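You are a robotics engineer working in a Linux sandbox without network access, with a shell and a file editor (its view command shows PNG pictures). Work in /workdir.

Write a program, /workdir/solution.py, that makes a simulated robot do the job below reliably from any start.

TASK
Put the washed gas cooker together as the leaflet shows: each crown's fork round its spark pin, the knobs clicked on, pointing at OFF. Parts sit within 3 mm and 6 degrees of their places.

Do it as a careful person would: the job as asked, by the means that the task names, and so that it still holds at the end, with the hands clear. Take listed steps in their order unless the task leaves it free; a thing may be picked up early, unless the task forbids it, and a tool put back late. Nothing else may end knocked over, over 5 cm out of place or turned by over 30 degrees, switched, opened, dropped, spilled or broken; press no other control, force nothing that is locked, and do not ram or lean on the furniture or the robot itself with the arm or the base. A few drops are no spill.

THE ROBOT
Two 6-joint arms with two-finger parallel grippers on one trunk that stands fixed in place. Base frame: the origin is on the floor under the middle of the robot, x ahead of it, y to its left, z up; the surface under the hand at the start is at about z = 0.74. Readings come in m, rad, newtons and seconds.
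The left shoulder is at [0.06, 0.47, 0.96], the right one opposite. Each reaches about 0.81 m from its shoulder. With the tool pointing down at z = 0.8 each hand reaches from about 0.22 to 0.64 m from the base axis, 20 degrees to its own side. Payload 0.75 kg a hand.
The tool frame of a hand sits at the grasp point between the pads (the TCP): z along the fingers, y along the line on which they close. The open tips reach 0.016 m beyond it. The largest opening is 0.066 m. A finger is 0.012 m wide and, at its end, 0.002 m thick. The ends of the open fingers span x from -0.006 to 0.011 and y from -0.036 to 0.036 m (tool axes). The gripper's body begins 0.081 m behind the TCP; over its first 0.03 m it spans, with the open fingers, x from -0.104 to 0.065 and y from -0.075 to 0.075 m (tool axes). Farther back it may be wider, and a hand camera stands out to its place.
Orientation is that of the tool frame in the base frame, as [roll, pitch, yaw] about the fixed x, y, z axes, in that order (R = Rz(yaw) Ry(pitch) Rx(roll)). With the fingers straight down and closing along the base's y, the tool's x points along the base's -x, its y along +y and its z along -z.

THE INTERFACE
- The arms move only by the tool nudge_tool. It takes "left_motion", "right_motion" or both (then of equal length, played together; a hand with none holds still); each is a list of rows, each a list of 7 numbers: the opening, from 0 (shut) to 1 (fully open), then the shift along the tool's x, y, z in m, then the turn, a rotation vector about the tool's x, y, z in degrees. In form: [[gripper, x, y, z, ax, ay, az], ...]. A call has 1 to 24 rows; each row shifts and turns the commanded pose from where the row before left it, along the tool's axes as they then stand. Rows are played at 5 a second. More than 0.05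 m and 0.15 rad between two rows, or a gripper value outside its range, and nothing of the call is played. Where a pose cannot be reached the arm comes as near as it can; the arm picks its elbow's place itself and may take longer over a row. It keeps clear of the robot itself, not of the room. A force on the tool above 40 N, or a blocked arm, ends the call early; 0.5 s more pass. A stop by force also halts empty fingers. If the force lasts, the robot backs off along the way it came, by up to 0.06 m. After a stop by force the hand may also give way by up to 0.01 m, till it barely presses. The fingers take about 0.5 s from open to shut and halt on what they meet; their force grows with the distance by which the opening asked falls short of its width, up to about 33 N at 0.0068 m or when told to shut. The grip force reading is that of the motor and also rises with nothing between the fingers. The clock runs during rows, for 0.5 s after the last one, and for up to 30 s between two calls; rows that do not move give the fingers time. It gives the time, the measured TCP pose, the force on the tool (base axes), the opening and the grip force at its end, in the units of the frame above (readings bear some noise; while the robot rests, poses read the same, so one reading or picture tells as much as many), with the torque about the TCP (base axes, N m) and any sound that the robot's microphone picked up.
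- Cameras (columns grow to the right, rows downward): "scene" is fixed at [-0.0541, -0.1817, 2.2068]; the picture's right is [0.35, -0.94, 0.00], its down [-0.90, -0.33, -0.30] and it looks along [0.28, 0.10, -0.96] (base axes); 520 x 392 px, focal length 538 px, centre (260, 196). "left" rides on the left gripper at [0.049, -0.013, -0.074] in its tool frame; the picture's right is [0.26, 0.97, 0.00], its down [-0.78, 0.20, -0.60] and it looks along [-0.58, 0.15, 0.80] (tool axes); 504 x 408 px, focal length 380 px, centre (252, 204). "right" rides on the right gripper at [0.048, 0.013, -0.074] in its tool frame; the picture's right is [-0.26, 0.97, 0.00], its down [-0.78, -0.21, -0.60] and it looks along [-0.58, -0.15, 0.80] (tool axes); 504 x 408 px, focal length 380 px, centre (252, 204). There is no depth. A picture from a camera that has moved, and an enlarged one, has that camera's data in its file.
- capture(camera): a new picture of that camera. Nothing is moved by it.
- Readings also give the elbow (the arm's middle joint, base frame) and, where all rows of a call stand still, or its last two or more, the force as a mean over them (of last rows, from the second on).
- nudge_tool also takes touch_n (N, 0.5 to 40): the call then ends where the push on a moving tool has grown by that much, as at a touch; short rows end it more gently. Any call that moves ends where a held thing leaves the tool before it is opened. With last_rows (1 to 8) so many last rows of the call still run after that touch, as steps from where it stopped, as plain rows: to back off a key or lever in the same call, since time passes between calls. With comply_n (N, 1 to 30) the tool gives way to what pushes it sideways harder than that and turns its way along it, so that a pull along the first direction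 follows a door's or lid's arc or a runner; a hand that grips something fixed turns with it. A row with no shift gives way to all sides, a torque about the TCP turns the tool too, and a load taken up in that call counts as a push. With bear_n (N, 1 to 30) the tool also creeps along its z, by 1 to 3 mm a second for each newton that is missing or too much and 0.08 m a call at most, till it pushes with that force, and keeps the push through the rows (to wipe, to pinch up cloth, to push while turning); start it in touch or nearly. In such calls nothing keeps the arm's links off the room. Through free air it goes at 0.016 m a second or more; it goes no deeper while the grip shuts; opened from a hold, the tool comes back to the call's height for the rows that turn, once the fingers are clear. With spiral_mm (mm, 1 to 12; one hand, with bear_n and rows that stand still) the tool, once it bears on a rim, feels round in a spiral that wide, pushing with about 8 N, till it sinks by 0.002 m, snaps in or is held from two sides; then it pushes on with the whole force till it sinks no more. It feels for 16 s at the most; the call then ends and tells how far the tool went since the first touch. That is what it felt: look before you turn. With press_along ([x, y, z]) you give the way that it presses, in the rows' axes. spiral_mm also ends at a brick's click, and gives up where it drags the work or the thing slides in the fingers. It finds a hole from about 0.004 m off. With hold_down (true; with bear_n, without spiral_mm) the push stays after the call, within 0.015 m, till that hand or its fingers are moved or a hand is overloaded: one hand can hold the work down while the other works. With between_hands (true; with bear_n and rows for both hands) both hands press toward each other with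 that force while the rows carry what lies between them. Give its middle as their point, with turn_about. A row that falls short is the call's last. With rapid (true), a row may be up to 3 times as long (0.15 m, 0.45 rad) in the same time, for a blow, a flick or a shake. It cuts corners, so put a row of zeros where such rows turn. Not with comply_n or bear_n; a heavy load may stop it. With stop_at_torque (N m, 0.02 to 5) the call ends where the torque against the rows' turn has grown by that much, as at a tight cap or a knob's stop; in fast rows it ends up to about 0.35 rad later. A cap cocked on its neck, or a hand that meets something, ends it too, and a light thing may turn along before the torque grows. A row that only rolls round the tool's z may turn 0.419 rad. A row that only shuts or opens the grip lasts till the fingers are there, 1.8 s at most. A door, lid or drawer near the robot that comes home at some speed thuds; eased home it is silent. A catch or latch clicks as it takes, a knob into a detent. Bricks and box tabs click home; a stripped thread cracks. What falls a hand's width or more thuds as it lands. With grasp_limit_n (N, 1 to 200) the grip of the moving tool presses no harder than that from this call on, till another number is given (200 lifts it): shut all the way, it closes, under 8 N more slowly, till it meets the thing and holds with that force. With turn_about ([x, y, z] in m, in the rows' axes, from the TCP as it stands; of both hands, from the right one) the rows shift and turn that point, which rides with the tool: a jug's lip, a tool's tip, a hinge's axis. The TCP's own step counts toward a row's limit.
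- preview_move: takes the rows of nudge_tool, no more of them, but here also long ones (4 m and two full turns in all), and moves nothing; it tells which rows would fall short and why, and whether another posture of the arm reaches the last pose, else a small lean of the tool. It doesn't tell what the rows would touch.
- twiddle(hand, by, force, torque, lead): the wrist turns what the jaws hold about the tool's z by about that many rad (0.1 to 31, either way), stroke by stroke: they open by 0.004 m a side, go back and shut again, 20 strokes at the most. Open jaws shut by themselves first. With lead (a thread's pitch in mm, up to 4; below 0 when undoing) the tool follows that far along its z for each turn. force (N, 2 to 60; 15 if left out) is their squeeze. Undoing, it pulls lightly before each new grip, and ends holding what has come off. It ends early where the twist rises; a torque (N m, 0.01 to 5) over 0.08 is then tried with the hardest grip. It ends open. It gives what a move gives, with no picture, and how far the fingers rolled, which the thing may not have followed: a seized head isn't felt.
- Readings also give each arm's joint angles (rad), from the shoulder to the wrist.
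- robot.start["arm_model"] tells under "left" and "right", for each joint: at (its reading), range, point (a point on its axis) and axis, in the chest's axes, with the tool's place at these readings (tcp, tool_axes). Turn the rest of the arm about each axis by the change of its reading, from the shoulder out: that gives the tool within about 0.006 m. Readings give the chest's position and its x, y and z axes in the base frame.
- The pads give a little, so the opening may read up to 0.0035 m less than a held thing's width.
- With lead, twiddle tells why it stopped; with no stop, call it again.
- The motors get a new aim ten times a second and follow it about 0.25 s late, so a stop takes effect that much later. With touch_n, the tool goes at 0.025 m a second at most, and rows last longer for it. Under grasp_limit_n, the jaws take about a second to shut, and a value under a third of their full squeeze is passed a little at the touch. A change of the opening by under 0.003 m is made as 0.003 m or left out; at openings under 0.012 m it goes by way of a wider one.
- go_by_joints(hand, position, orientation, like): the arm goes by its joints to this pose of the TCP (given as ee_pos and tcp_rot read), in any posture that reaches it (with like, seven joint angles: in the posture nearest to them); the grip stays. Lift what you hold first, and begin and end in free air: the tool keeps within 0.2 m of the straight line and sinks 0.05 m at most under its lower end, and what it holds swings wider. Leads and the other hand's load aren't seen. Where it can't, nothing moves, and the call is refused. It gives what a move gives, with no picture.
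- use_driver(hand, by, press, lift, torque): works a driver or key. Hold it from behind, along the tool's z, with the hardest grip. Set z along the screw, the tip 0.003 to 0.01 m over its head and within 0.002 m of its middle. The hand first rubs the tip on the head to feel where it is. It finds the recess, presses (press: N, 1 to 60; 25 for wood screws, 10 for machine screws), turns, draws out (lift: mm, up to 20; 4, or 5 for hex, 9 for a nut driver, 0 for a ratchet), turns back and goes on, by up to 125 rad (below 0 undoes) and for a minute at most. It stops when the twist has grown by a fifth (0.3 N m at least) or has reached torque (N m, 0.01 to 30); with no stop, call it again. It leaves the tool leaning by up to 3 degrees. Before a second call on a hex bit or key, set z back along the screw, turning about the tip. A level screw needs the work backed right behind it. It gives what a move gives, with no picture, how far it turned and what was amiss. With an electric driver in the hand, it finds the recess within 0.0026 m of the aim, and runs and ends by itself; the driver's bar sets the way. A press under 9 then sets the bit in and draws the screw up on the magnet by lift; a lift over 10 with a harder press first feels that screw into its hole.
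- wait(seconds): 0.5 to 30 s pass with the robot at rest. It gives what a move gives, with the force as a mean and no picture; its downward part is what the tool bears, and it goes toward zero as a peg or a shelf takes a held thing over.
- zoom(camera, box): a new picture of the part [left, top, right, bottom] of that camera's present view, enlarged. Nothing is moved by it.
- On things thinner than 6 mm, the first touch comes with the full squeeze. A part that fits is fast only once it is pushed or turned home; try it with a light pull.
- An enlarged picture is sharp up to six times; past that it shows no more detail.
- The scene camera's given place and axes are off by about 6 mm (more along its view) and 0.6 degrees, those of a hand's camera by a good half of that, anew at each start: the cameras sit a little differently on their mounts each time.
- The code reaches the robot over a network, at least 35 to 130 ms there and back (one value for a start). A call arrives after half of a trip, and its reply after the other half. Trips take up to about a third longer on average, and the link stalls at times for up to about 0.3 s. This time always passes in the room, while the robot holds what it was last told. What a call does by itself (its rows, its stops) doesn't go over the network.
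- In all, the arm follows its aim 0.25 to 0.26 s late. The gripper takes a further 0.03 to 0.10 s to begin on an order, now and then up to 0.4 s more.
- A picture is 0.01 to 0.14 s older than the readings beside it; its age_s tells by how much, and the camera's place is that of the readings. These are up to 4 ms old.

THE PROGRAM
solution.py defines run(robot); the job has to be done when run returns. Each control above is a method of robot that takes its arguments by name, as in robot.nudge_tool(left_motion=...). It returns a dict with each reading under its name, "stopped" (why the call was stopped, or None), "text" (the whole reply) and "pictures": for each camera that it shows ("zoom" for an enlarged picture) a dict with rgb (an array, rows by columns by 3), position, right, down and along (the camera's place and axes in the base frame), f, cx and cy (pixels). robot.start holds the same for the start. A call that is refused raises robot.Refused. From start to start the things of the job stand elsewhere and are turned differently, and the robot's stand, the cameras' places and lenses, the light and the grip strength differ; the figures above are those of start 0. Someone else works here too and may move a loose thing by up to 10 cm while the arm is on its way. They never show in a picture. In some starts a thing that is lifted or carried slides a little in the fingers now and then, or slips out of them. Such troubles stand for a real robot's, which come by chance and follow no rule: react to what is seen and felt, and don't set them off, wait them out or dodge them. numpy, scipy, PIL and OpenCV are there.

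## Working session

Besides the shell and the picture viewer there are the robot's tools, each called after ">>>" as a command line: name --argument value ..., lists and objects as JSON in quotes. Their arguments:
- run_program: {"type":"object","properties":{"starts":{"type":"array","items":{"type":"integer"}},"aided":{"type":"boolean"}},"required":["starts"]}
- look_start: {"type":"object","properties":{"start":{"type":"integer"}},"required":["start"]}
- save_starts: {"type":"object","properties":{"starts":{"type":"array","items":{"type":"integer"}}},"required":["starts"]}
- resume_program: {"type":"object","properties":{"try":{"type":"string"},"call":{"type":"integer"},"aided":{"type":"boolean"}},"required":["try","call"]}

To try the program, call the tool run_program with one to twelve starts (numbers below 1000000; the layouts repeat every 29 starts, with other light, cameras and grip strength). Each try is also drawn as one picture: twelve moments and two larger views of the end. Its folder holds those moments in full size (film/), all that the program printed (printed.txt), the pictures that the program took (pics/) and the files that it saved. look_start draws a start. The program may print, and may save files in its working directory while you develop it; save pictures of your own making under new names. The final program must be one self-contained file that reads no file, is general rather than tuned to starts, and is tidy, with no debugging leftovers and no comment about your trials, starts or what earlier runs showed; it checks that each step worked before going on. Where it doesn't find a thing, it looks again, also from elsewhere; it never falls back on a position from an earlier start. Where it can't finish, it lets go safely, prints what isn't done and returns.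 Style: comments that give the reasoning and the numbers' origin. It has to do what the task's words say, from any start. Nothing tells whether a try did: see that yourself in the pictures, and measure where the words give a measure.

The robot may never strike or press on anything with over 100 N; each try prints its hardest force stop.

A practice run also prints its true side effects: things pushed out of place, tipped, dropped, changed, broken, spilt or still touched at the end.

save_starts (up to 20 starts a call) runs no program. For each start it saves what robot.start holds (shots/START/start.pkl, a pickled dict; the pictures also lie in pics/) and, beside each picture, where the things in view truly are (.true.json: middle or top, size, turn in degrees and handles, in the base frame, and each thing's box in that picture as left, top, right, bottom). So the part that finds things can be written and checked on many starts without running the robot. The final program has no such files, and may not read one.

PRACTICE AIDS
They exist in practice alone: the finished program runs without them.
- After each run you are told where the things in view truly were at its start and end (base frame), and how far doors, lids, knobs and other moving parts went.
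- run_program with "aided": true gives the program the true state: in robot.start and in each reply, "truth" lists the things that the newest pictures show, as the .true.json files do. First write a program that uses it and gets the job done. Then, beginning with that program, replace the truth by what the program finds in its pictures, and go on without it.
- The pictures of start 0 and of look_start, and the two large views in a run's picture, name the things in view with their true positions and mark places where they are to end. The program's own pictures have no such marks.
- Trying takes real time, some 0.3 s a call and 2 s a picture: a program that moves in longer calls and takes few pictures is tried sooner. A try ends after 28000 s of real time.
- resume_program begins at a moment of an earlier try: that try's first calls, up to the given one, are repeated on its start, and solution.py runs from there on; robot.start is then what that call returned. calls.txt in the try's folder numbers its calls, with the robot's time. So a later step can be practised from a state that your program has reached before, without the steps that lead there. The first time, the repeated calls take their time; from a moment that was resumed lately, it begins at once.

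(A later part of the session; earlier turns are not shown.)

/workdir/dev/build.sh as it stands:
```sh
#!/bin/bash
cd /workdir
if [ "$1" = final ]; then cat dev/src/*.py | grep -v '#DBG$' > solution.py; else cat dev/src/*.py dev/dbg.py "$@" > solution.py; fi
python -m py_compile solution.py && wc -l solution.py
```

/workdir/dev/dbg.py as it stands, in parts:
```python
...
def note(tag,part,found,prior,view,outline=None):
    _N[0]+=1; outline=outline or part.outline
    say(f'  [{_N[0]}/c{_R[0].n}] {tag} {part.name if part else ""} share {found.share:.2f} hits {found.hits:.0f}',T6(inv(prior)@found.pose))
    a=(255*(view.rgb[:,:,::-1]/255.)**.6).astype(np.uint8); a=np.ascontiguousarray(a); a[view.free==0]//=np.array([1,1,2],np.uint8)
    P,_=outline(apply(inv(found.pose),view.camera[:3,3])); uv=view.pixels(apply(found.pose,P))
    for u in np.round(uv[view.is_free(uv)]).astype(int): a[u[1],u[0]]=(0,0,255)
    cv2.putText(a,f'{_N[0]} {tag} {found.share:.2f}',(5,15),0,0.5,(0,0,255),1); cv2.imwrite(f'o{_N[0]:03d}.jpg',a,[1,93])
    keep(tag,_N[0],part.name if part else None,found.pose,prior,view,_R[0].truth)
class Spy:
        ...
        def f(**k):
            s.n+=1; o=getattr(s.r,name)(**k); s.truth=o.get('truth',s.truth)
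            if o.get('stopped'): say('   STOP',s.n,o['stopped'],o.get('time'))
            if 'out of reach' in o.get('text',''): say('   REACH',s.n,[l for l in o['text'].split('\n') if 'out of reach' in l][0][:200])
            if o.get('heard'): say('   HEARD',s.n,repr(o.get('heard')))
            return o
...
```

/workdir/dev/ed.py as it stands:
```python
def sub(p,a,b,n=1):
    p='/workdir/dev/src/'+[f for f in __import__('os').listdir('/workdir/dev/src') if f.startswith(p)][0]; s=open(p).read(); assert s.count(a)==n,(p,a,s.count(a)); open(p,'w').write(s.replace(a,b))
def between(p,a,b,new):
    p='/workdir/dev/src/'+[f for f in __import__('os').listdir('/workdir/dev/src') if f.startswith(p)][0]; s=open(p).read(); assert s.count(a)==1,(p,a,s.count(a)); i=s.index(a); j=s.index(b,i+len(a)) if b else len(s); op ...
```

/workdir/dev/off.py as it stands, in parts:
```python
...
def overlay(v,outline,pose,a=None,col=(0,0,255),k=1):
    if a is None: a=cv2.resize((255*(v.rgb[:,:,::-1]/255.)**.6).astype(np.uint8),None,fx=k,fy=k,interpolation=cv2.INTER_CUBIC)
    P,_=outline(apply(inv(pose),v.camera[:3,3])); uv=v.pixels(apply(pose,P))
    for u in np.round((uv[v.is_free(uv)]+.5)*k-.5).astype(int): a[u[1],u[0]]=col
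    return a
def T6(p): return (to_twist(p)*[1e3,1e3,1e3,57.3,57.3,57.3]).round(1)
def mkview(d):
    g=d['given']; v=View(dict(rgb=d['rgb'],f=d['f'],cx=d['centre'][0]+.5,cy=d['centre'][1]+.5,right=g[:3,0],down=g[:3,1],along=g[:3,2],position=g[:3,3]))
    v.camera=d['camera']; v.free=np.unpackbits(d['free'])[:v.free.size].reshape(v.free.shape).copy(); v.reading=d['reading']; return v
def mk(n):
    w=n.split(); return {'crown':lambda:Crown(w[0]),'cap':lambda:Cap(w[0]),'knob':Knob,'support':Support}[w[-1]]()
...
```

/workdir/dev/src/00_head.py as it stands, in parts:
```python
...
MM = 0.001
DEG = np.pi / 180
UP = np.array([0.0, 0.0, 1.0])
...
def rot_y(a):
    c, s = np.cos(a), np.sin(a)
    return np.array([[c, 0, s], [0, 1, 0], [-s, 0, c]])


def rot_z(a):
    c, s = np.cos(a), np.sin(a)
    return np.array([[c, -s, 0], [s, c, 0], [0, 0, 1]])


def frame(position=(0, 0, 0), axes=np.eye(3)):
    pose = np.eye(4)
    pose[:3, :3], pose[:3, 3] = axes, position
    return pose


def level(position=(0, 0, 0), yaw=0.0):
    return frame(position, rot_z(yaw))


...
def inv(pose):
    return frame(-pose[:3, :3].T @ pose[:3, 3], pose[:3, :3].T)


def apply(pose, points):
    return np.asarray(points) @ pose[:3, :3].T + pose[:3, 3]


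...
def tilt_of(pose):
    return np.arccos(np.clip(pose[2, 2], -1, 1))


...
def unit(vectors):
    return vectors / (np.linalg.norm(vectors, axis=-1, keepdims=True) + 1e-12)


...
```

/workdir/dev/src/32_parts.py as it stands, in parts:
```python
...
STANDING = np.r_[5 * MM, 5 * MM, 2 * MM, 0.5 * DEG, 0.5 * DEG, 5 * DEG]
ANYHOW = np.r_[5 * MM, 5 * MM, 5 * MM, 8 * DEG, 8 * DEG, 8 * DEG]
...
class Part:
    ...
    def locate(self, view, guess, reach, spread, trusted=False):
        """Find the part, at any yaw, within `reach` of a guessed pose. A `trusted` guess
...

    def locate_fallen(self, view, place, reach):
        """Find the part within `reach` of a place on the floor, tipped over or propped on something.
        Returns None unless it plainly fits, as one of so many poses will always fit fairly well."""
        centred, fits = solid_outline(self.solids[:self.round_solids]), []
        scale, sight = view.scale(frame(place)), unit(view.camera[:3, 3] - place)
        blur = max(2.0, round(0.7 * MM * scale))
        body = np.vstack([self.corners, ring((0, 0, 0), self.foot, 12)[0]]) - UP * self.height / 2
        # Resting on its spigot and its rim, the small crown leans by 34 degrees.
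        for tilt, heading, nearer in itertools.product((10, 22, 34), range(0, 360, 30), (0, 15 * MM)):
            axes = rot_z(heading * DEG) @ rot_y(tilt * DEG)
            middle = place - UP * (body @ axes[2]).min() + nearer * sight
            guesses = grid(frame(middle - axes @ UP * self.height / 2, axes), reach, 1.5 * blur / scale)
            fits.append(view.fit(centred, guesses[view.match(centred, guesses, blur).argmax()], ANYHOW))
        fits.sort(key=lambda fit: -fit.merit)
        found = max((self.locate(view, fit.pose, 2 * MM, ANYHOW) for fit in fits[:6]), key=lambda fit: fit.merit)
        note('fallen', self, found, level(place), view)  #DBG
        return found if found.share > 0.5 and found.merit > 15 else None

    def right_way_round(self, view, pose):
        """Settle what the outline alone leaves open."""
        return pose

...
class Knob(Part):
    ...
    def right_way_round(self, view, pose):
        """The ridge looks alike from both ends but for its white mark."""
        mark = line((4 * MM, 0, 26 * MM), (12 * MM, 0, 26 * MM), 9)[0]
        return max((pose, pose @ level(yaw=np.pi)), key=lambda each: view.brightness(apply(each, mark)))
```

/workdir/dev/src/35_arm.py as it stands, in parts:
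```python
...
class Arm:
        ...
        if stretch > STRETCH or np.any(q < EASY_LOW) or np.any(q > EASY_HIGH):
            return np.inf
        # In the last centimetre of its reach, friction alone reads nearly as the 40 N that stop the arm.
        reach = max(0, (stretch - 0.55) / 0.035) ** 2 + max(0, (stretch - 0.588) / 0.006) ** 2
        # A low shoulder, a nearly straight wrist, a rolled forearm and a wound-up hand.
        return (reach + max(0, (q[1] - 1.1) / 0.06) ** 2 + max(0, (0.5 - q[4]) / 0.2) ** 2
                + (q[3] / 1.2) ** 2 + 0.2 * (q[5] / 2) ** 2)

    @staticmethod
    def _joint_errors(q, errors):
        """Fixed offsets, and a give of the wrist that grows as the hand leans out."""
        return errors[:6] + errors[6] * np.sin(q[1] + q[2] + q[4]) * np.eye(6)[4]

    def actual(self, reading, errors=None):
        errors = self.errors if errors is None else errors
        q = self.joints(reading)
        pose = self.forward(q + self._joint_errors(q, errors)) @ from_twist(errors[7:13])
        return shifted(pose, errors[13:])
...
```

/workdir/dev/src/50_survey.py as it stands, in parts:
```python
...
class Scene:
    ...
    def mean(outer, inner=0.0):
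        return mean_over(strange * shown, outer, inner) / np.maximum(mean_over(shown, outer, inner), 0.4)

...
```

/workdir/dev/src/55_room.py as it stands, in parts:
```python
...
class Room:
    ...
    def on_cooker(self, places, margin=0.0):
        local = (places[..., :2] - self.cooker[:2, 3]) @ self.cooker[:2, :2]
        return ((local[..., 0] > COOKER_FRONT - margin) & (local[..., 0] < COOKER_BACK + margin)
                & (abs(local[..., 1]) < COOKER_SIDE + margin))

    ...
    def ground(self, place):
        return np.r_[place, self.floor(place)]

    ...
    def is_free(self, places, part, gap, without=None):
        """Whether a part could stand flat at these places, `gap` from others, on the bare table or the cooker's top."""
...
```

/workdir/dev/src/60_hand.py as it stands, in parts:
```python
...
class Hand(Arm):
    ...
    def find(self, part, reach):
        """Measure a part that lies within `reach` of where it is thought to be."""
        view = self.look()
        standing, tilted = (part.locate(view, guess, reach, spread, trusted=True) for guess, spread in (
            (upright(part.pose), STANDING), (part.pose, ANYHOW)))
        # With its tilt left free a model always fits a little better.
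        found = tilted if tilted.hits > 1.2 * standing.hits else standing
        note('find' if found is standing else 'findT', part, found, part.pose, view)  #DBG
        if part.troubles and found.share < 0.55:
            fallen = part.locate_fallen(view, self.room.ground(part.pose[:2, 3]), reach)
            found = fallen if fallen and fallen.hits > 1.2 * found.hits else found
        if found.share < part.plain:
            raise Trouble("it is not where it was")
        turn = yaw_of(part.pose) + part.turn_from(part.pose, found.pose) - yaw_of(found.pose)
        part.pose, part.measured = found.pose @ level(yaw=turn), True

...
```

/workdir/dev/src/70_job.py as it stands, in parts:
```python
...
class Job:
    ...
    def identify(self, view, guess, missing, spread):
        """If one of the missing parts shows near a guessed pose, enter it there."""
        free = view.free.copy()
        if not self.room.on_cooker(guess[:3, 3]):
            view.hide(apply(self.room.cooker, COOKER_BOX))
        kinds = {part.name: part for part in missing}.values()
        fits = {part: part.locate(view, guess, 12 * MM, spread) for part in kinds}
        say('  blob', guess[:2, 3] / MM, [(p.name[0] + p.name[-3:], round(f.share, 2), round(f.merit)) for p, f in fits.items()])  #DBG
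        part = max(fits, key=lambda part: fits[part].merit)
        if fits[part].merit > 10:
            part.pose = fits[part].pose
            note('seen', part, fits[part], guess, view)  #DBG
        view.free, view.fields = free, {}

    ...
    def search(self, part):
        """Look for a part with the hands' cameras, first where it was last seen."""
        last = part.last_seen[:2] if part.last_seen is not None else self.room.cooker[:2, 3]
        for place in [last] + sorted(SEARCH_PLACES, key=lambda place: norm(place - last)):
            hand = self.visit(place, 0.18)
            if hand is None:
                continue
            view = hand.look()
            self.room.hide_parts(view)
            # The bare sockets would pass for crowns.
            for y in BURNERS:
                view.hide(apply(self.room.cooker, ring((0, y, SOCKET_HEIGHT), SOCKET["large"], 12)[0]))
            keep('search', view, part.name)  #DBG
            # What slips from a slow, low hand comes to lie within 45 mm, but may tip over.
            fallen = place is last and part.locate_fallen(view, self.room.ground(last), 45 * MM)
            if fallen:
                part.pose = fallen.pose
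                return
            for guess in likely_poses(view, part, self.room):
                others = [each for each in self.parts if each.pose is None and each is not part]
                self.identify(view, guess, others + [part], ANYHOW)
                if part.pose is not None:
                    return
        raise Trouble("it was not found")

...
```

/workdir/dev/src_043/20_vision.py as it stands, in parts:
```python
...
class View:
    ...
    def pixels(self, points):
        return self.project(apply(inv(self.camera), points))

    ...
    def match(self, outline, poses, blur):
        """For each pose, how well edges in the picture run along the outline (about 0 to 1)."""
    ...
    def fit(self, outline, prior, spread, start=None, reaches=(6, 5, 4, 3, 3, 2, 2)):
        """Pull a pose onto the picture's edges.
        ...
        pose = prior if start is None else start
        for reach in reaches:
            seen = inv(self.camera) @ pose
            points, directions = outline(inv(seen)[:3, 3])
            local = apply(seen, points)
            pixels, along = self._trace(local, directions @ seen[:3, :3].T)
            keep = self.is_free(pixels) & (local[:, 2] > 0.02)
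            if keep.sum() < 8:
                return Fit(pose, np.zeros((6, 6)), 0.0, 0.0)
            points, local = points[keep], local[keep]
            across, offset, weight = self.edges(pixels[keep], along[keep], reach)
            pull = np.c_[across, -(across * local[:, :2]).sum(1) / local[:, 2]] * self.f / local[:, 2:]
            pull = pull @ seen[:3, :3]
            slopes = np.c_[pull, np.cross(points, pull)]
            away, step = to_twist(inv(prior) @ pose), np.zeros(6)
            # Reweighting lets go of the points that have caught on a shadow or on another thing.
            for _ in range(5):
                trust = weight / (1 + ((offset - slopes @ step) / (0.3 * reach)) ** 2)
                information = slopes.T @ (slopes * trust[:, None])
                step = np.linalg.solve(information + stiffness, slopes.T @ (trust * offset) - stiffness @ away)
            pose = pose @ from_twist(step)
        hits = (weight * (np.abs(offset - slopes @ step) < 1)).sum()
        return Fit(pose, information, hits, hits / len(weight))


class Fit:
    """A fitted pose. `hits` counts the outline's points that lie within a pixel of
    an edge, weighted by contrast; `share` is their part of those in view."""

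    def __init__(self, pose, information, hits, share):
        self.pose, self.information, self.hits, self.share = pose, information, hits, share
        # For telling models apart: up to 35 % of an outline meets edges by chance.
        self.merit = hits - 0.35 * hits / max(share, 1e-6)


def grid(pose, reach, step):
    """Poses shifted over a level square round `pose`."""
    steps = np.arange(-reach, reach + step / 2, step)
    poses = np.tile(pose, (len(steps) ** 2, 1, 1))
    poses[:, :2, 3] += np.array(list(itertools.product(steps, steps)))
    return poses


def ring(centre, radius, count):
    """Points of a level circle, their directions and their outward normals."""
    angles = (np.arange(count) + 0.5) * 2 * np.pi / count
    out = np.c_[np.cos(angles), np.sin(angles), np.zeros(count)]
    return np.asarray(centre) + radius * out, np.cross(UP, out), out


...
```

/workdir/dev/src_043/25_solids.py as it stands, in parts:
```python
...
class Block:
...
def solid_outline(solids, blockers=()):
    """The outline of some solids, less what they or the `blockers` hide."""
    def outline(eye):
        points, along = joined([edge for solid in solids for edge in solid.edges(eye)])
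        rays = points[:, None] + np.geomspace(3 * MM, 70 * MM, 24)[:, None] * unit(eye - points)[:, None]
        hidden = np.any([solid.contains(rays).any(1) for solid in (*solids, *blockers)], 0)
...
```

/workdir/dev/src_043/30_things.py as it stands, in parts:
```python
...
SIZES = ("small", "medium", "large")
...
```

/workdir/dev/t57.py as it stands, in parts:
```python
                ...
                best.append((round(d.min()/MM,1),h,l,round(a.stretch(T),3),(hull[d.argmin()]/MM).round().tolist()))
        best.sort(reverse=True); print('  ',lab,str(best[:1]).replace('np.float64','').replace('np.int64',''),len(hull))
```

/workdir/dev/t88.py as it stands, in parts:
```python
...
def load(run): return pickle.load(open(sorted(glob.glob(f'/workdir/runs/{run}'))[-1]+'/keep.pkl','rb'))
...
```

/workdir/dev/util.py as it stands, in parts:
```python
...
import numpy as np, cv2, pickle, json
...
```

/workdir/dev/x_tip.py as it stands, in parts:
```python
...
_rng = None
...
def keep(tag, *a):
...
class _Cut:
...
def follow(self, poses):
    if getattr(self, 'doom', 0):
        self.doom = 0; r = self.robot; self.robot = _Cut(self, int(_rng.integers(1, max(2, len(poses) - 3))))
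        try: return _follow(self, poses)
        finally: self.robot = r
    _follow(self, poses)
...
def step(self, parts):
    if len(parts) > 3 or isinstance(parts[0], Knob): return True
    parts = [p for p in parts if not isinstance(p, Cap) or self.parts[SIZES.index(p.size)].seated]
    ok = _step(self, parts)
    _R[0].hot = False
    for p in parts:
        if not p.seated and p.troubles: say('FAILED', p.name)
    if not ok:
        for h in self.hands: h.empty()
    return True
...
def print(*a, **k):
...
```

View /workdir/dev/a.png

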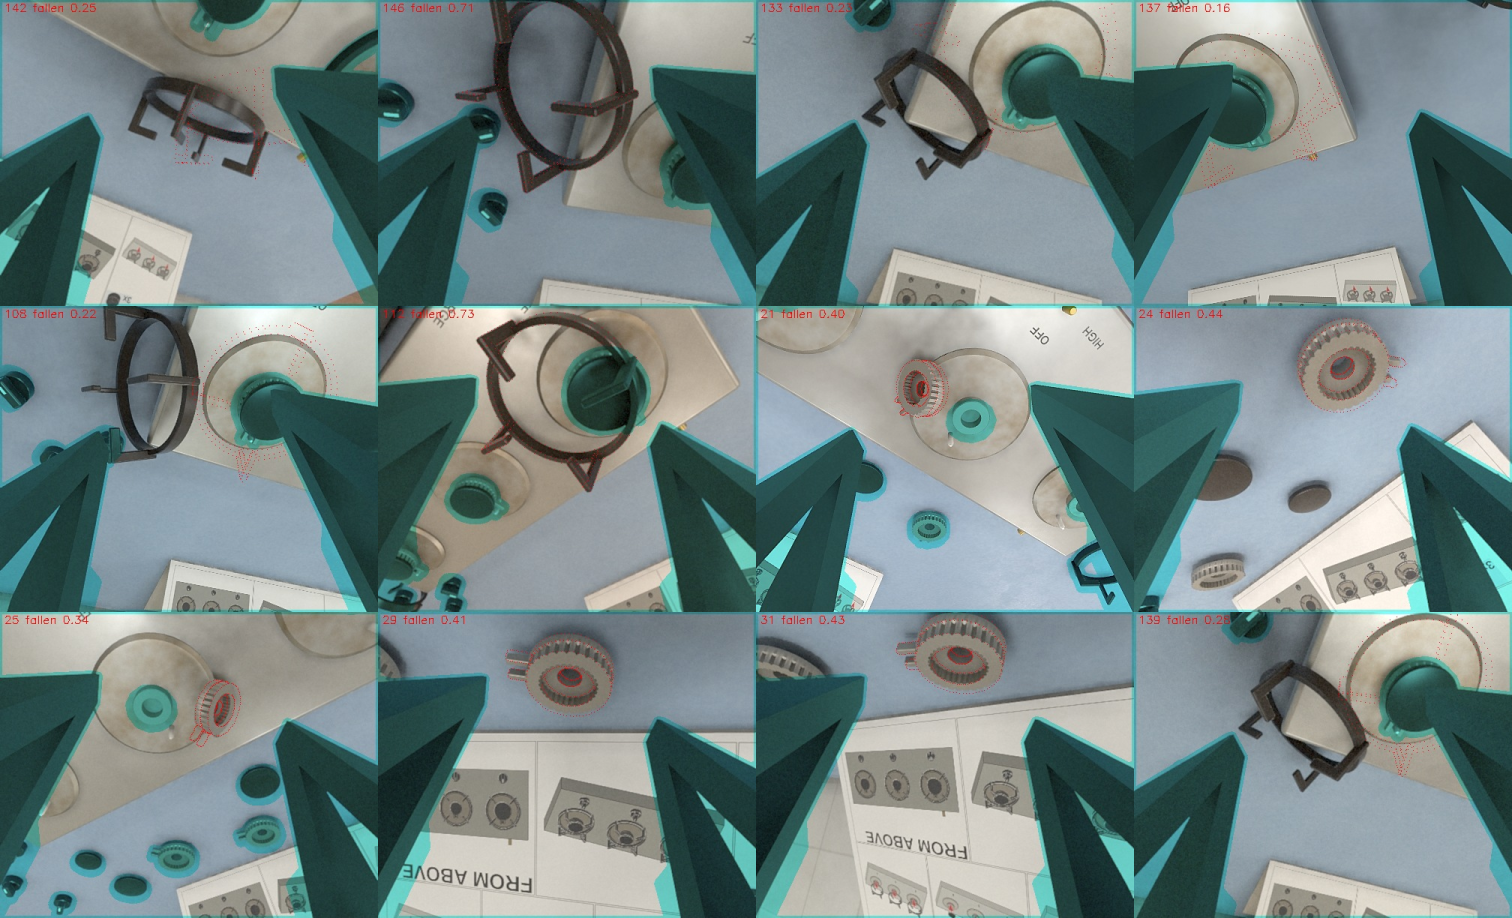

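```bash
cd /workdir/dev; grep -a -A22 "DROP small.*54)" ../runs/047_start20/log.txt | cut -c1-150;  grep -a -A30 "DROP small.*54)" ../runs/047_start23/log.txt | tail -16| cut -c1-150; cat > t90.py <<'EOF'
from off import *
S=pickle.load(open('fallen47.pkl','rb'))
def fallen(self, view, place, reach, tilts, depths, step=1.5):
    centred, fits = solid_outline(self.solids[:self.round_solids]), []
    scale, sight = view.scale(frame(place)), unit(view.camera[:3, 3] - place)
    blur = max(2.0, round(self.radius/30 * scale))
    body = np.vstack([self.corners, ring((0, 0, 0), self.foot, 12)[0]]) - UP * self.height / 2
    for tilt, heading, lift in itertools.product(tilts, range(0, 360, 30), depths):
        axes = rot_z(heading * DEG) @ rot_y(tilt * DEG)
        middle = place - UP * (body @ axes[2]).min() + lift * UP
        guesses = grid(frame(middle - axes @ UP * self.height / 2, axes), reach, step * blur / scale)
        fits.append(view.fit(centred, guesses[view.match(centred, guesses, blur).argmax()], ANYHOW))
    fits.sort(key=lambda fit: -fit.merit)
    return max((self.locate(view, fit.pose, 2 * MM, ANYHOW) for fit in fits[:6]), key=lambda fit: fit.merit)
ims=[]
for key in ((10,142),(10,146),(2,133),(2,139),(12,108),(12,112),(20,21),(20,25),(23,25),(23,26),(11,94),(10,26)):
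    n,name,pose,prior,d,truth,_=S[key]; v=mkview(d); p=mk(name); place=prior[:3,3]
    depths=(0,12*MM)+((-58*MM,) if place[2]>.77 else ())
    t=time.time(); f=fallen(p,v,place,max(45*MM,1.1*p.radius),(10,22,34,46,58),depths)
    print(key,name,T6(f.pose),round(tilt_of(f.pose)/DEG),round(f.share,2),round(f.merit),round(time.time()-t,1),flush=True)
    ims.append(cv2.resize(overlay(v,p.outline,f.pose),None,fx=.75,fy=.75,interpolation=cv2.INTER_AREA))
cv2.imwrite('a.png',np.vstack([np.hstack(ims[i:i+4]) for i in (0,4,8)]))
EOF
python t90.py
```

```text
DROP small crown at [375. -40. 848.] -> ([0.381, -0.075, 0.814], 54)
  [21/c185] fallen small crown share 0.40 hits 161 [  0.6 -26.4  12.3  39.9  14.9 -14.6]
  blob [381.3 -76.5] [('port', 0.08, -84), ('sown', 0.34, -2)]
  blob [549.1  65.2] [('port', 0.02, -110), ('sown', 0.63, 16)]
  [22/c185] seen small crown share 0.63 hits 35 [ 11.2   2.6   3.3  21.3  -9.  -32.6]
small crown left final cost 3.1 lean 20 grip 1 t=178 
  [23/c190] find small crown share 0.28 hits 111 [ -2.3   6.9  -1.8 -23.    4.9   1.7]
  [24/c190] fallen small crown share 0.44 hits 176 [-2.8  9.4 19.5 -3.2 -8.2 26.1]
TROUBLE small crown it is not where it was
  opened [-0.2  0.7 -4.4]
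  [25/c199] fallen small crown share 0.40 hits 175 [  4.5 -28.3   8.6  12.8 -62.7 157.6]
  blob [381.  -76.7] [('port', 0.08, -82), ('sown', 0.32, -13)]
  blob [403.3 -50.5] [('port', 0.11, -90), ('sown', 0.23, -47)]
  blob [383.4  85.1] [('port', 0.15, -55), ('sown', 0.27, -28)]
  blob [378.1 -68.4] [('port', 0.11, -67), ('sown', 0.3, -20)]
  blob [548.9  61.3] [('port', 0.01, -118), ('sown', 0.54, 14)]
  [26/c201] seen small crown share 0.54 hits 41 [ 13.    6.8   4.1  20.4 -21.1 -29.6]
small crown left relay cost 7.9 lean 20 grip 2 t=319 
  [27/c206] findT small crown share 0.24 hits 93 [  5.4  11.3 -10.4   3.3  -5.7  65.9]
  [28/c206] fallen small crown share 0.46 hits 149 [-0.1 11.6 24.8 -8.7 -3.6 24.9]
TROUBLE small crown it is not where it was
  opened [-0.8  0.9 -2.8]
  blob [946. 492.] [('sown', 0.15, -19)]
  blob [330.4 100.9] [('sown', 0.1, -74)]
  blob [606.6  84.1] [('sown', 0.84, 11)]
  [27/c166] seen small crown share 0.84 hits 18 [  7.5   2.1   4.1   5.3   2.2 -98.7]
small crown left relay cost 10.1 lean 28 grip 2 t=300 
  [28/c168] find small crown share 0.34 hits 142 [ 1.5  0.3  1.7 -3.9 -4.8 -3.2]
  [29/c168] fallen small crown share 0.41 hits 174 [  -3.7    1.    15.8    5.    -2.7 -104.7]
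  anew left False cost 10.0 lean 38 [ 0.4 -0.  -1.5  9.8 -9.9 15.3]
small crown left relay cost 10.0 lean 38 grip 2 t=315 
  [30/c170] findT small crown share 0.41 hits 146 [-4.1 -0.8  4.9 -4.4  1.9 -5.7]
  [31/c170] fallen small crown share 0.43 hits 172 [  -3.1    7.4   13.8    2.9   -3.9 -102. ]
    de [ 0.1  0.3 20.3] f4 e
    de [ 3.3 -1.1 15.8] f4 
    de [ 4.2 -1.5 14.3] f5 
    de [ 2.7 -1.1  9. ] f2 
    de [ 2.9 -1.5  7.5] f5 
    de [-0.1  0.4  0.1] f4 
(10, 142) pot support [492.3  18.8 780.5  31.6  39.4  76. ] 47 0.66 128 12.4
(10, 146) pot support [ 382.5 -308.   777.    40.7    8.7  -19.2] 41 0.71 140 8.1
(2, 133) pot support [ 366.7 -148.3  780.    49.2   27.  -102.8] 48 0.33 -6 12.0
(2, 139) pot support [ 367.  -148.5  780.8   50.2   25.3  -97.2] 49 0.35 1 11.2
(12, 108) pot support [ 353.8 -317.3  789.8   56.6    4.7  -10.2] 57 0.75 142 11.7
(12, 112) pot support [308.8  80.7 818.   18.4  -2.9 -53.6] 18 0.73 128 11.4
(20, 21) small crown [376.9 -64.7 808.4  51.6  18.2 -14.7] 55 0.66 114 18.0
(20, 25) small crown [377.  -64.6 808.1  51.4  18.2 -14.8] 54 0.64 110 18.7
(23, 25) small crown [385.  130.3 807.9 -47.6  26.8  -7.7] 55 0.63 89 18.2
(23, 26) small crown [384.9 130.1 808.  -47.5  26.6  -7.8] 54 0.65 95 18.7
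(11, 94) pot support [383.4 -23.4 817.   -2.2  19.2 163.4] 13 0.68 111 11.7
(10, 26) small crown [376.6 -13.8 801.6 -26.9 -20.2 -34.5] 33 0.63 97 16.4
```

```bash
cd /workdir/dev; python - <<'EOF'
from ed import *
between('32','    def locate_fallen(','    def right_way_round(self, view, pose):\n        """Settle','''    def locate_fallen(self, view, place, floors, reach):
        """Find the part within `reach` of a place, tipped over with its lowest point at one of some heights.
        Returns None unless it plainly fits, as one of so many poses will always fit fairly well."""
        centred, fits = solid_outline(self.solids[:self.round_solids]), []
        scale = view.scale(frame((*place, floors[0])))
        blur = max(2.0, round(self.radius / 30 * scale))
        body = np.vstack([self.corners, ring((0, 0, 0), self.foot, 12)[0]]) - UP * self.height / 2
        # Propped on a dish or on the cooker's edge, a part leans by up to 60 degrees.
        for tilt, heading, floor in itertools.product(range(10, 60, 12), range(0, 360, 30), floors):
            axes = rot_z(heading * DEG) @ rot_y(tilt * DEG)
            middle = np.r_[place, floor - (body @ axes[2]).min()]
            guesses = grid(frame(middle - axes @ UP * self.height / 2, axes), reach, 1.5 * blur / scale)
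            fits.append(view.fit(centred, guesses[view.match(centred, guesses, blur).argmax()], ANYHOW))
        fits.sort(key=lambda fit: -fit.merit)
        found = max((self.locate(view, fit.pose, 2 * MM, ANYHOW) for fit in fits[:6]), key=lambda fit: fit.merit)
        note('fallen', self, found, level((*place, floors[0])), view)  #DBG
        return found if found.tells and found.share > 0.5 else None

''')
sub('20','return Fit(pose, np.zeros((6, 6)), 0.0, 0.0)','return Fit(pose, np.zeros((6, 6)), 0.0, 0.0, 0.0)')
sub('20','return Fit(pose, information, hits, hits / len(weight))','return Fit(pose, information, hits, hits / len(weight), keep.mean())')
between('20','class Fit:','def grid(','''class Fit:
    """A fitted pose. `hits` counts the outline's points that lie within a pixel of an edge,
    weighted by contrast; `share` is their part of those in view, and `shown` the part in view."""

    def __init__(self, pose, information, hits, share, shown):
        self.pose, self.information, self.hits, self.share = pose, information, hits, share
        # For telling models apart: up to 35 % of an outline meets edges by chance.
        self.merit = hits - 0.35 * hits / max(share, 1e-6)
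        # Whether it tells that the thing is there; a sliver beside a mask may fit anything.
        self.tells = self.merit > 10 and shown > 0.4


''')
sub('55','''    @staticmethod
    def read(image''','''    def floors(self, place, reach):
        """The heights on which a part may have come down near a place; a dish or another part adds some 12 mm."""
        heights = sorted({self.floor(place, margin) for margin in (-reach, reach)})
        return heights + [heights[-1] + 12 * MM]

    @staticmethod
    def read(image''')
sub('60','''        if part.troubles and found.share < 0.55:
            fallen = part.locate_fallen(view, self.room.ground(part.pose[:2, 3]), reach)
''','''        if part.troubles and found.share < 0.45:
            place = part.pose[:2, 3]
            fallen = part.locate_fallen(view, place, self.room.floors(place, part.radius), reach)
''')
sub('70','''            # What slips from a slow, low hand comes to lie within 45 mm, but may tip over.
            fallen = place is last and part.locate_fallen(view, self.room.ground(last), 45 * MM)
''','''            # What slips from a slow, low hand comes to lie close by, but may tip over.
            reach = max(45 * MM, part.radius)
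            fallen = place is last and part.locate_fallen(view, last, self.room.floors(last, reach), reach)
''')
sub('70','if fits[part].merit > 10:','if fits[part].tells:')
EOF
grep -n "Fit(" src/*.py | cut -c1-170; cat src/40_calib.py
```

```text
src/20_vision.py:118:                return Fit(pose, np.zeros((6, 6)), 0.0, 0.0, 0.0)
src/20_vision.py:132:        return Fit(pose, information, hits, hits / len(weight), keep.mean())
src/60_hand.py:194:        note('cooker', None, Fit(self.room.cooker, 0, found.hits, found.share), cooker, view, cooker_outline(self.room.sizes))  #DBG
# ---------------------------------------------------------------- calibration

def find_mount(arm, view):
    """The camera's true pose in the hand, from where the open fingers show."""
    view.camera = arm.nominal_mount
    outline = finger_outline(arm.width)
    steps = np.arange(-9, 9.1, 1.5) * MM
    guesses = [frame(shift) for shift in itertools.product(steps, repeat=3)]
    start = guesses[view.match(outline, guesses, 2.0).argmax()]
    # The mount is off by about 3 mm and a quarter of a degree.
    found = view.fit(outline, frame(), [3 * MM] * 3 + [0.25 * DEG] * 3, start, (8, 6, 5, 4, 3, 3, 2, 2))
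    found.pose = inv(found.pose) @ arm.nominal_mount
    return found


class Calibration:
    """A Kalman filter over the cooker's place and both arms' errors, fed with
    pictures of the cooker from the hands."""

    COOKER_SPREAD = np.array([15 * MM, 15 * MM, 3 * MM, 1.5 * DEG])
    # What a single view departs from the model by: play in the joints, noise in the readings.
    VIEW_SPREAD = np.array([0.5 * MM] * 3 + [0.2 * DEG] * 3)

    def __init__(self, arms):
        self.arms = arms
        self.restart(level((0, 0, TABLE_GUESS + COOKER_HEIGHT)))

    def restart(self, cooker):
        self._enter(np.r_[cooker[:3, 3], yaw_of(cooker), 0 * ARM_ERRORS, 0 * ARM_ERRORS])
        self.forget()

    def forget(self):
        self.covariance = np.diag(np.r_[self.COOKER_SPREAD, ARM_ERRORS, ARM_ERRORS] ** 2)

    def _enter(self, state):
        self.state = state
        for arm in self.arms:
            arm.errors = state[self._slots(arm)]

    def anchor(self):
        """Keep the cooker where it is reckoned to be, so that all further news goes to the arms."""
        links = self.covariance[:, :4]
        self.covariance = self.covariance - links @ np.linalg.solve(links[:4], links.T)

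    @property
    def cooker(self):
        return level(self.state[:3], self.state[3])

    def _slots(self, arm):
        return 4 + len(ARM_ERRORS) * self.arms.index(arm) + np.arange(len(ARM_ERRORS))

    def _cooker_in_hand(self, arm, reading, state):
        return inv(arm.actual(reading, state[self._slots(arm)])) @ level(state[:3], state[3])

    def update(self, arm, view, outline, wide=False):
        """Fit the cooker in a view from `arm`. If it fits, learn from it and move the
        view's camera to where the fit shows it to be."""
        expected = self._cooker_in_hand(arm, view.reading, self.state)
        slopes = np.zeros((6, len(self.state)))
        for k in np.r_[:4, self._slots(arm)]:
            nudged = self.state + 1e-5 * np.eye(len(self.state))[k]
            slopes[:, k] = to_twist(inv(expected) @ self._cooker_in_hand(arm, view.reading, nudged)) / 1e-5
        spread = slopes @ self.covariance @ slopes.T + spread_at(expected, self.VIEW_SPREAD)
        cooker = self.cooker
        view.camera = cooker @ inv(expected) @ arm.mount
        if wide:
            # Before calibration the camera may look 10 degrees amiss.
            turns = np.arange(-13, 13.1, 0.5) * DEG
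            guesses = [view.camera @ from_twist([0, 0, depth, 0, 0, roll]) for roll in np.arange(-6, 7, 2) * DEG
                       for depth in (-10 * MM, 0, 10 * MM)]
            pans = np.tile(np.eye(4), (len(turns) ** 2, 1, 1))
            pans[:, :3, :3] = Rotation.from_rotvec([(a, b, 0) for a in turns for b in turns]).as_matrix()
            guesses = np.concatenate([g @ pans @ inv(view.camera) @ cooker for g in guesses])
            scores = view.match(outline, guesses, 2.5)
            fits = [view.fit(outline, cooker, 4 * spread, guesses[k], (10, 8, 6, 5, 4, 3, 3, 2, 2))
                    for k in np.argsort(-scores)[:12:2]]
        else:
            guesses = grid(cooker, 4 * MM, 0.5 * MM)
            starts = (cooker, guesses[view.match(outline, guesses, 1.0).argmax()])
            fits = [view.fit(outline, cooker, 4 * spread, start, (5, 4, 3, 3, 2, 2)) for start in starts]
        # Edge points err alike by about 2 pixels, hence the factors of 4.
        found = max(fits, key=lambda fit: fit.hits)
        found.good = found.hits > 15 and found.share > 0.3
        if found.good:
            after = np.linalg.inv(np.linalg.inv(spread) + found.information / 4)
            gain = self.covariance @ slopes.T @ np.linalg.inv(spread)
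            self._enter(self.state + gain @ to_twist(inv(cooker) @ found.pose))
            self.covariance = self.covariance - gain @ (spread - after) @ gain.T
            view.camera = self.cooker @ inv(found.pose) @ view.camera
        return found
```

```bash
cd /workdir/dev; python - <<'EOF'
from ed import *
sub('60','Fit(self.room.cooker, 0, found.hits, found.share)','Fit(self.room.cooker, 0, found.hits, found.share, 1)')
EOF
cat > t91.py <<'EOF'
from off import *
R=[]
for d in sorted(glob.glob('/workdir/runs/039_start*')+glob.glob('/workdir/runs/040_start*')):
    K=pickle.load(open(d+'/keep.pkl','rb'))
    for tag,a in K:
        if tag=='seen':
            v=mkview(a[4]); p=mk(a[1]); f=v.fit(p.outline,a[2],STANDING*.1,reaches=(2,))
            P,_=p.outline(apply(inv(a[2]),v.camera[:3,3])); sh=v.is_free(v.pixels(apply(a[2],P))).mean()
            R.append((round(sh,2),round(f.merit),round(f.share,2),a[1],d[-10:],a[0]))
    del K
R.sort(); print(len(R),R[:12]); R.sort(key=lambda r:r[1]); print(R[:12])
EOF
python t91.py | sed 's/np.float64//g'
```

```text
318 [((0.39), 33, (0.62), 'small crown', '40_start89', 15), ((0.43), 71, (0.72), 'pot support', '40_start84', 87), ((0.46), 75, (0.74), 'pot support', '39_start79', 82), ((0.63), 34, (0.52), 'medium crown', '40_start89', 40), ((0.76), 22, (0.44), 'small crown', '40_start89', 36), ((0.76), 27, (0.46), 'medium crown', '40_start89', 44), ((0.78), 41, (0.52), 'medium crown', '40_start89', 38), ((0.78), 124, (0.77), 'pot support', '40_start82', 87), ((0.79), 31, (0.5), 'small crown', '40_start89', 42), ((0.89), 19, (0.42), 'medium crown', '40_start89', 21), ((0.9), 45, (0.98), 'small cap', '39_start73', 56), ((0.95), 59, (0.51), 'pot support', '39_start63', 93)]
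[((1.0), 4, (0.36), 'pot support', '40_start84', 12), ((1.0), 13, (0.38), 'pot support', '39_start80', 73), ((1.0), 14, (0.38), 'medium crown', '40_start89', 19), ((1.0), 14, (0.39), 'small crown', '40_start89', 17), ((1.0), 16, (0.38), 'pot support', '40_start90', 11), ((0.89), 19, (0.42), 'medium crown', '40_start89', 21), ((1.0), 19, (0.39), 'pot support', '40_start89', 10), ((0.99), 20, (0.4), 'pot support', '39_start76', 11), ((0.76), 22, (0.44), 'small crown', '40_start89', 36), ((1.0), 23, (0.4), 'pot support', '39_start58', 11), ((1.0), 23, (0.44), 'small crown', '40_start89', 43), ((0.99), 24, (0.41), 'pot support', '39_start78', 12)]
```

```bash
cd /workdir/dev; python - <<'EOF'
from ed import *
sub('20','shown > 0.4','shown > 0.3')
s=open('x_tip.py').read()
s=s.replace("""self.robot = _Cut(self, int(_rng.integers(1, max(2, len(poses) - 3))))""","""cut = int(_rng.integers(1, max(2, len(poses) - 3)))
        track = (np.array(poses) @ self.held)[:, :3, 3]; edge = np.flatnonzero(self.room.on_cooker(track, .01) & ~self.room.on_cooker(track, -.02))
        if isinstance(self.part, Support) and len(edge): cut = int(_rng.choice(edge))
        self.robot = _Cut(self, cut)""")
s=s.replace("self.doom = 0; r = self.robot; cut","self.doom = 0; r = self.robot; cut")
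s=s.replace("""isinstance(parts[0], Knob): return True
    parts = [p for p in parts if not isinstance(p, Cap) or self.parts[SIZES.index(p.size)].seated]
""","""isinstance(parts[0], (Knob, Cap)): return True
    parts = [p for p in parts if p.size in (None, 'small')]
""")
open('x_edge.py','w').write(s)
EOF
./build.sh dev/x_edge.py
```

```text
2203 solution.py
```

>>> run_program --starts '[10,2,12,20,23,5]' --aided true

```text
start 10: the program ran to its end; ended at 742 s after 513 calls; force stops 0; side effects: none; picture: runs/048_start10/film.png
truly, at the start (base frame, m): table-top gas cooker middle [0.381, -0.032, 0.781], turned -88.0 degrees; large flame crown middle [0.591, -0.16, 0.75], turned -63.0 degrees; large flame cap middle [0.638, -0.055, 0.746], turned -178.0 degrees; round pot support middle [0.442, 0.32, 0.763], turned -97.0 degrees; small flame crown middle [0.588, 0.182, 0.75], turned 111.0 degrees; small flame cap middle [0.627, -0.256, 0.746], turned -159.0 degrees; round pot support middle [0.636, 0.296, 0.763], turned -101.0 degrees; medium flame crown middle [0.597, 0.062, 0.75], turned 139.0 degrees; medium flame cap middle [0.562, -0.035, 0.746], turned -81.0 degrees; round pot support middle [0.308, -0.42, 0.763], turned 45.0 degrees; gas knob middle [0.453, -0.361, 0.753], turned 28.0 degrees; gas knob middle [0.447, -0.438, 0.753], turned 7.0 degrees; gas knob middle [0.558, -0.342, 0.753], turned 131.0 degrees
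truly, at the end (base frame, m): table-top gas cooker middle [0.381, -0.032, 0.781], turned -88.0 degrees; large flame crown middle [0.591, -0.16, 0.75], turned -63.0 degrees; large flame cap middle [0.638, -0.055, 0.746], turned -178.0 degrees; round pot support middle [0.393, -0.031, 0.821], turned -88.0 degrees; small flame crown middle [0.399, -0.032, 0.815], turned -87.0 degrees; small flame cap middle [0.627, -0.256, 0.746], turned -159.0 degrees; round pot support middle [0.389, 0.133, 0.821], turned 1.0 degrees; medium flame crown middle [0.597, 0.062, 0.75], turned 139.0 degrees; medium flame cap middle [0.562, -0.035, 0.746], turned -81.0 degrees; round pot support middle [0.399, -0.198, 0.821], turned -178.0 degrees; gas knob middle [0.453, -0.361, 0.753], turned 28.0 degrees; gas knob middle [0.447, -0.438, 0.753], turned 7.0 degrees; gas knob middle [0.558, -0.342, 0.753], turned 131.0 degrees

start 2: the program ran to its end; ended at 1004 s after 689 calls; force stops 0; side effects: none; picture: runs/048_start2/film.png
truly, at the start (base frame, m): table-top gas cooker middle [0.356, 0.016, 0.781], turned -90.0 degrees; large flame crown middle [0.624, -0.119, 0.75], turned -124.0 degrees; large flame cap middle [0.578, -0.228, 0.746], turned -82.0 degrees; round pot support middle [0.342, 0.37, 0.763], turned -24.0 degrees; small flame crown middle [0.629, 0.24, 0.75], turned -15.0 degrees; small flame cap middle [0.529, -0.067, 0.746], turned 49.0 degrees; round pot support middle [0.616, 0.381, 0.763], turned -50.0 degrees; medium flame crown middle [0.556, 0.153, 0.75], turned -57.0 degrees; medium flame cap middle [0.532, 0.042, 0.746], turned -67.0 degrees; round pot support middle [0.328, -0.436, 0.763], turned -130.0 degrees; gas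 knob middle [0.385, -0.289, 0.753], turned 61.0 degrees; gas knob middle [0.525, -0.473, 0.753], turned -61.0 degrees; gas knob middle [0.589, -0.314, 0.753], turned 78.0 degrees
truly, at the end (base frame, m): table-top gas cooker middle [0.356, 0.016, 0.781], turned -90.0 degrees; large flame crown middle [0.624, -0.119, 0.75], turned -124.0 degrees; large flame cap middle [0.578, -0.228, 0.746], turned -82.0 degrees; round pot support middle [0.369, 0.015, 0.821], turned -180.0 degrees; small flame crown middle [0.374, 0.017, 0.815], turned -88.0 degrees; small flame cap middle [0.529, -0.067, 0.746], turned 49.0 degrees; round pot support middle [0.368, 0.18, 0.821], turned -180.0 degrees; medium flame crown middle [0.556, 0.153, 0.75], turned -57.0 degrees; medium flame cap middle [0.532, 0.042, 0.746], turned -67.0 degrees; round pot support middle [0.447, -0.226, 0.797], turned -114.0 degrees; gas knob middle [0.385, -0.289, 0.753], turned 61.0 degrees; gas knob middle [0.525, -0.473, 0.753], turned -61.0 degrees; gas knob middle [0.589, -0.314, 0.753], turned 78.0 degrees

start 12: the program ran to its end; ended at 797 s after 542 calls; force stops 0; side effects: none; picture: runs/048_start12/film.png
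truly, at the start (base frame, m): table-top gas cooker middle [0.313, -0.061, 0.781], turned -90.0 degrees; large flame crown middle [0.587, -0.143, 0.75], turned -20.0 degrees; large flame cap middle [0.531, -0.283, 0.746], turned 105.0 degrees; round pot support middle [0.289, 0.336, 0.763], turned 177.0 degrees; small flame crown middle [0.491, 0.112, 0.75], turned -125.0 degrees; small flame cap middle [0.499, -0.179, 0.746], turned 57.0 degrees; round pot support middle [0.536, 0.343, 0.763], turned 69.0 degrees; medium flame crown middle [0.493, -0.058, 0.75], turned -130.0 degrees; medium flame cap middle [0.591, 0.152, 0.746], turned -83.0 degrees; round pot support middle [0.257, -0.423, 0.763], turned -92.0 degrees; gas knob middle [0.501, -0.41, 0.753], turned 73.0 degrees; gas knob middle [0.418, -0.455, 0.753], turned 133.0 degrees; gas knob middle [0.457, -0.349, 0.753], turned -78.0 degrees; leaflet middle [0.757, 0.003, 0.873], turned -90.0 degrees
truly, at the end (base frame, m):

start 20: the program ran to its end; ended at 949 s after 628 calls; force stops 0; side effects: none; picture: runs/048_start20/film.png
truly, at the start (base frame, m): table-top gas cooker middle [0.361, -0.028, 0.781], turned -90.0 degrees; large flame crown middle [0.627, -0.211, 0.75], turned -113.0 degrees; large flame cap middle [0.528, -0.404, 0.746], turned 170.0 degrees; round pot support middle [0.28, 0.326, 0.763], turned 110.0 degrees; small flame crown middle [0.692, 0.184, 0.75], turned 32.0 degrees; small flame cap middle [0.642, -0.055, 0.746], turned -25.0 degrees; round pot support middle [0.455, 0.367, 0.763], turned 175.0 degrees; medium flame crown middle [0.569, 0.071, 0.75], turned -65.0 degrees; medium flame cap middle [0.548, -0.05, 0.746],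 turned -62.0 degrees; round pot support middle [0.303, -0.407, 0.763], turned 89.0 degrees; gas knob middle [0.522, -0.241, 0.753], turned 34.0 degrees; gas knob middle [0.453, -0.356, 0.753], turned -65.0 degrees; gas knob middle [0.576, -0.311, 0.753], turned -42.0 degrees
truly, at the end (base frame, m): table-top gas cooker middle [0.361, -0.028, 0.781], turned -90.0 degrees; large flame crown middle [0.627, -0.211, 0.75], turned -113.0 degrees; large flame cap middle [0.528, -0.404, 0.746], turned 170.0 degrees; round pot support middle [0.374, -0.029, 0.821], turned 0.0 degrees; small flame crown middle [0.379, -0.029, 0.815], turned -89.0 degrees; small flame cap middle [0.642, -0.055, 0.746], turned -25.0 degrees; round pot support middle [0.372, 0.137, 0.821], turned 90.0 degrees; medium flame crown middle [0.569, 0.071, 0.75], turned -65.0 degrees; medium flame cap middle [0.548, -0.05, 0.746], turned -62.0 degrees; round pot support middle [0.374, -0.195, 0.821], turned -90.0 degrees; gas knob middle [0.522, -0.241, 0.753], turned 34.0 degrees; gas knob middle [0.462, -0.36, 0.753], turned -59.0 degrees; gas knob middle [0.576, -0.311, 0.753], turned -42.0 degrees

start 23: the program ran to its end; ended at 670 s after 475 calls; force stops 0; side effects: none; picture: runs/048_start23/film.png
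truly, at the start (base frame, m): table-top gas cooker middle [0.356, 0.1, 0.781], turned -91.0 degrees; large flame crown middle [0.605, -0.052, 0.75], turned 129.0 degrees; large flame cap middle [0.641, -0.173, 0.746], turned 108.0 degrees; round pot support middle [0.324, 0.443, 0.763], turned -1.0 degrees; small flame crown middle [0.592, 0.29, 0.75], turned -93.0 degrees; small flame cap middle [0.546, -0.18, 0.746], turned -52.0 degrees; round pot support middle [0.652, 0.405, 0.763], turned -100.0 degrees; medium flame crown middle [0.627, 0.083, 0.75], turned 166.0 degrees; medium flame cap middle [0.547, 0.125, 0.746], turned -165.0 degrees; round pot support middle [0.329, -0.346, 0.763], turned 83.0 degrees; gas knob middle [0.458, -0.252, 0.753], turned -145.0 degrees; gas knob middle [0.518, -0.342, 0.753], turned 53.0 degrees; gas knob middle [0.611, -0.316, 0.753], turned 38.0 degrees
truly, at the end (base frame, m): table-top gas cooker middle [0.356, 0.1, 0.781], turned -91.0 degrees; large flame crown middle [0.605, -0.052, 0.75], turned 129.0 degrees; large flame cap middle [0.641, -0.173, 0.746], turned 108.0 degrees; round pot support middle [0.368, 0.098, 0.821], turned -91.0 degrees; small flame crown middle [0.374, 0.099, 0.815], turned -91.0 degrees; small flame cap middle [0.546, -0.18, 0.746], turned -52.0 degrees; round pot support middle [0.371, 0.265, 0.821], turned 89.0 degrees; medium flame crown middle [0.627, 0.083, 0.75], turned 166.0 degrees; medium flame cap middle [0.547, 0.125, 0.746], turned -165.0 degrees; round pot support middle [0.333, -0.239, 0.792], turned -87.0 degrees; gas knob middle [0.458, -0.252, 0.753], turned -145.0 degrees; gas knob middle [0.518, -0.342, 0.753], turned 53.0 degrees; gas knob middle [0.611, -0.316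, 0.753], turned 38.0 degrees

start 5: the program ran to its end; ended at 583 s after 491 calls; force stops 0; side effects: none; picture: runs/048_start5/film.png
truly, at the start (base frame, m): table-top gas cooker middle [0.383, 0.11, 0.781], turned -90.0 degrees; large flame crown middle [0.635, 0.075, 0.75], turned 105.0 degrees; large flame cap middle [0.646, -0.135, 0.746], turned 11.0 degrees; round pot support middle [0.3, 0.45, 0.763], turned -75.0 degrees; small flame crown middle [0.618, 0.178, 0.75], turned 26.0 degrees; small flame cap middle [0.547, 0.052, 0.746], turned 63.0 degrees; round pot support middle [0.53, 0.443, 0.763], turned -174.0 degrees; medium flame crown middle [0.64, 0.273, 0.75], turned -150.0 degrees; medium flame cap middle [0.652, 0.373, 0.746], turned -42.0 degrees; round pot support middle [0.372, -0.349, 0.763], turned 132.0 degrees; gas knob middle [0.497, -0.208, 0.753], turned 110.0 degrees; gas knob middle [0.557, -0.335, 0.753], turned -126.0 degrees; gas knob middle [0.582, -0.22, 0.753], turned -7.0 degrees
truly, at the end (base frame, m):
```

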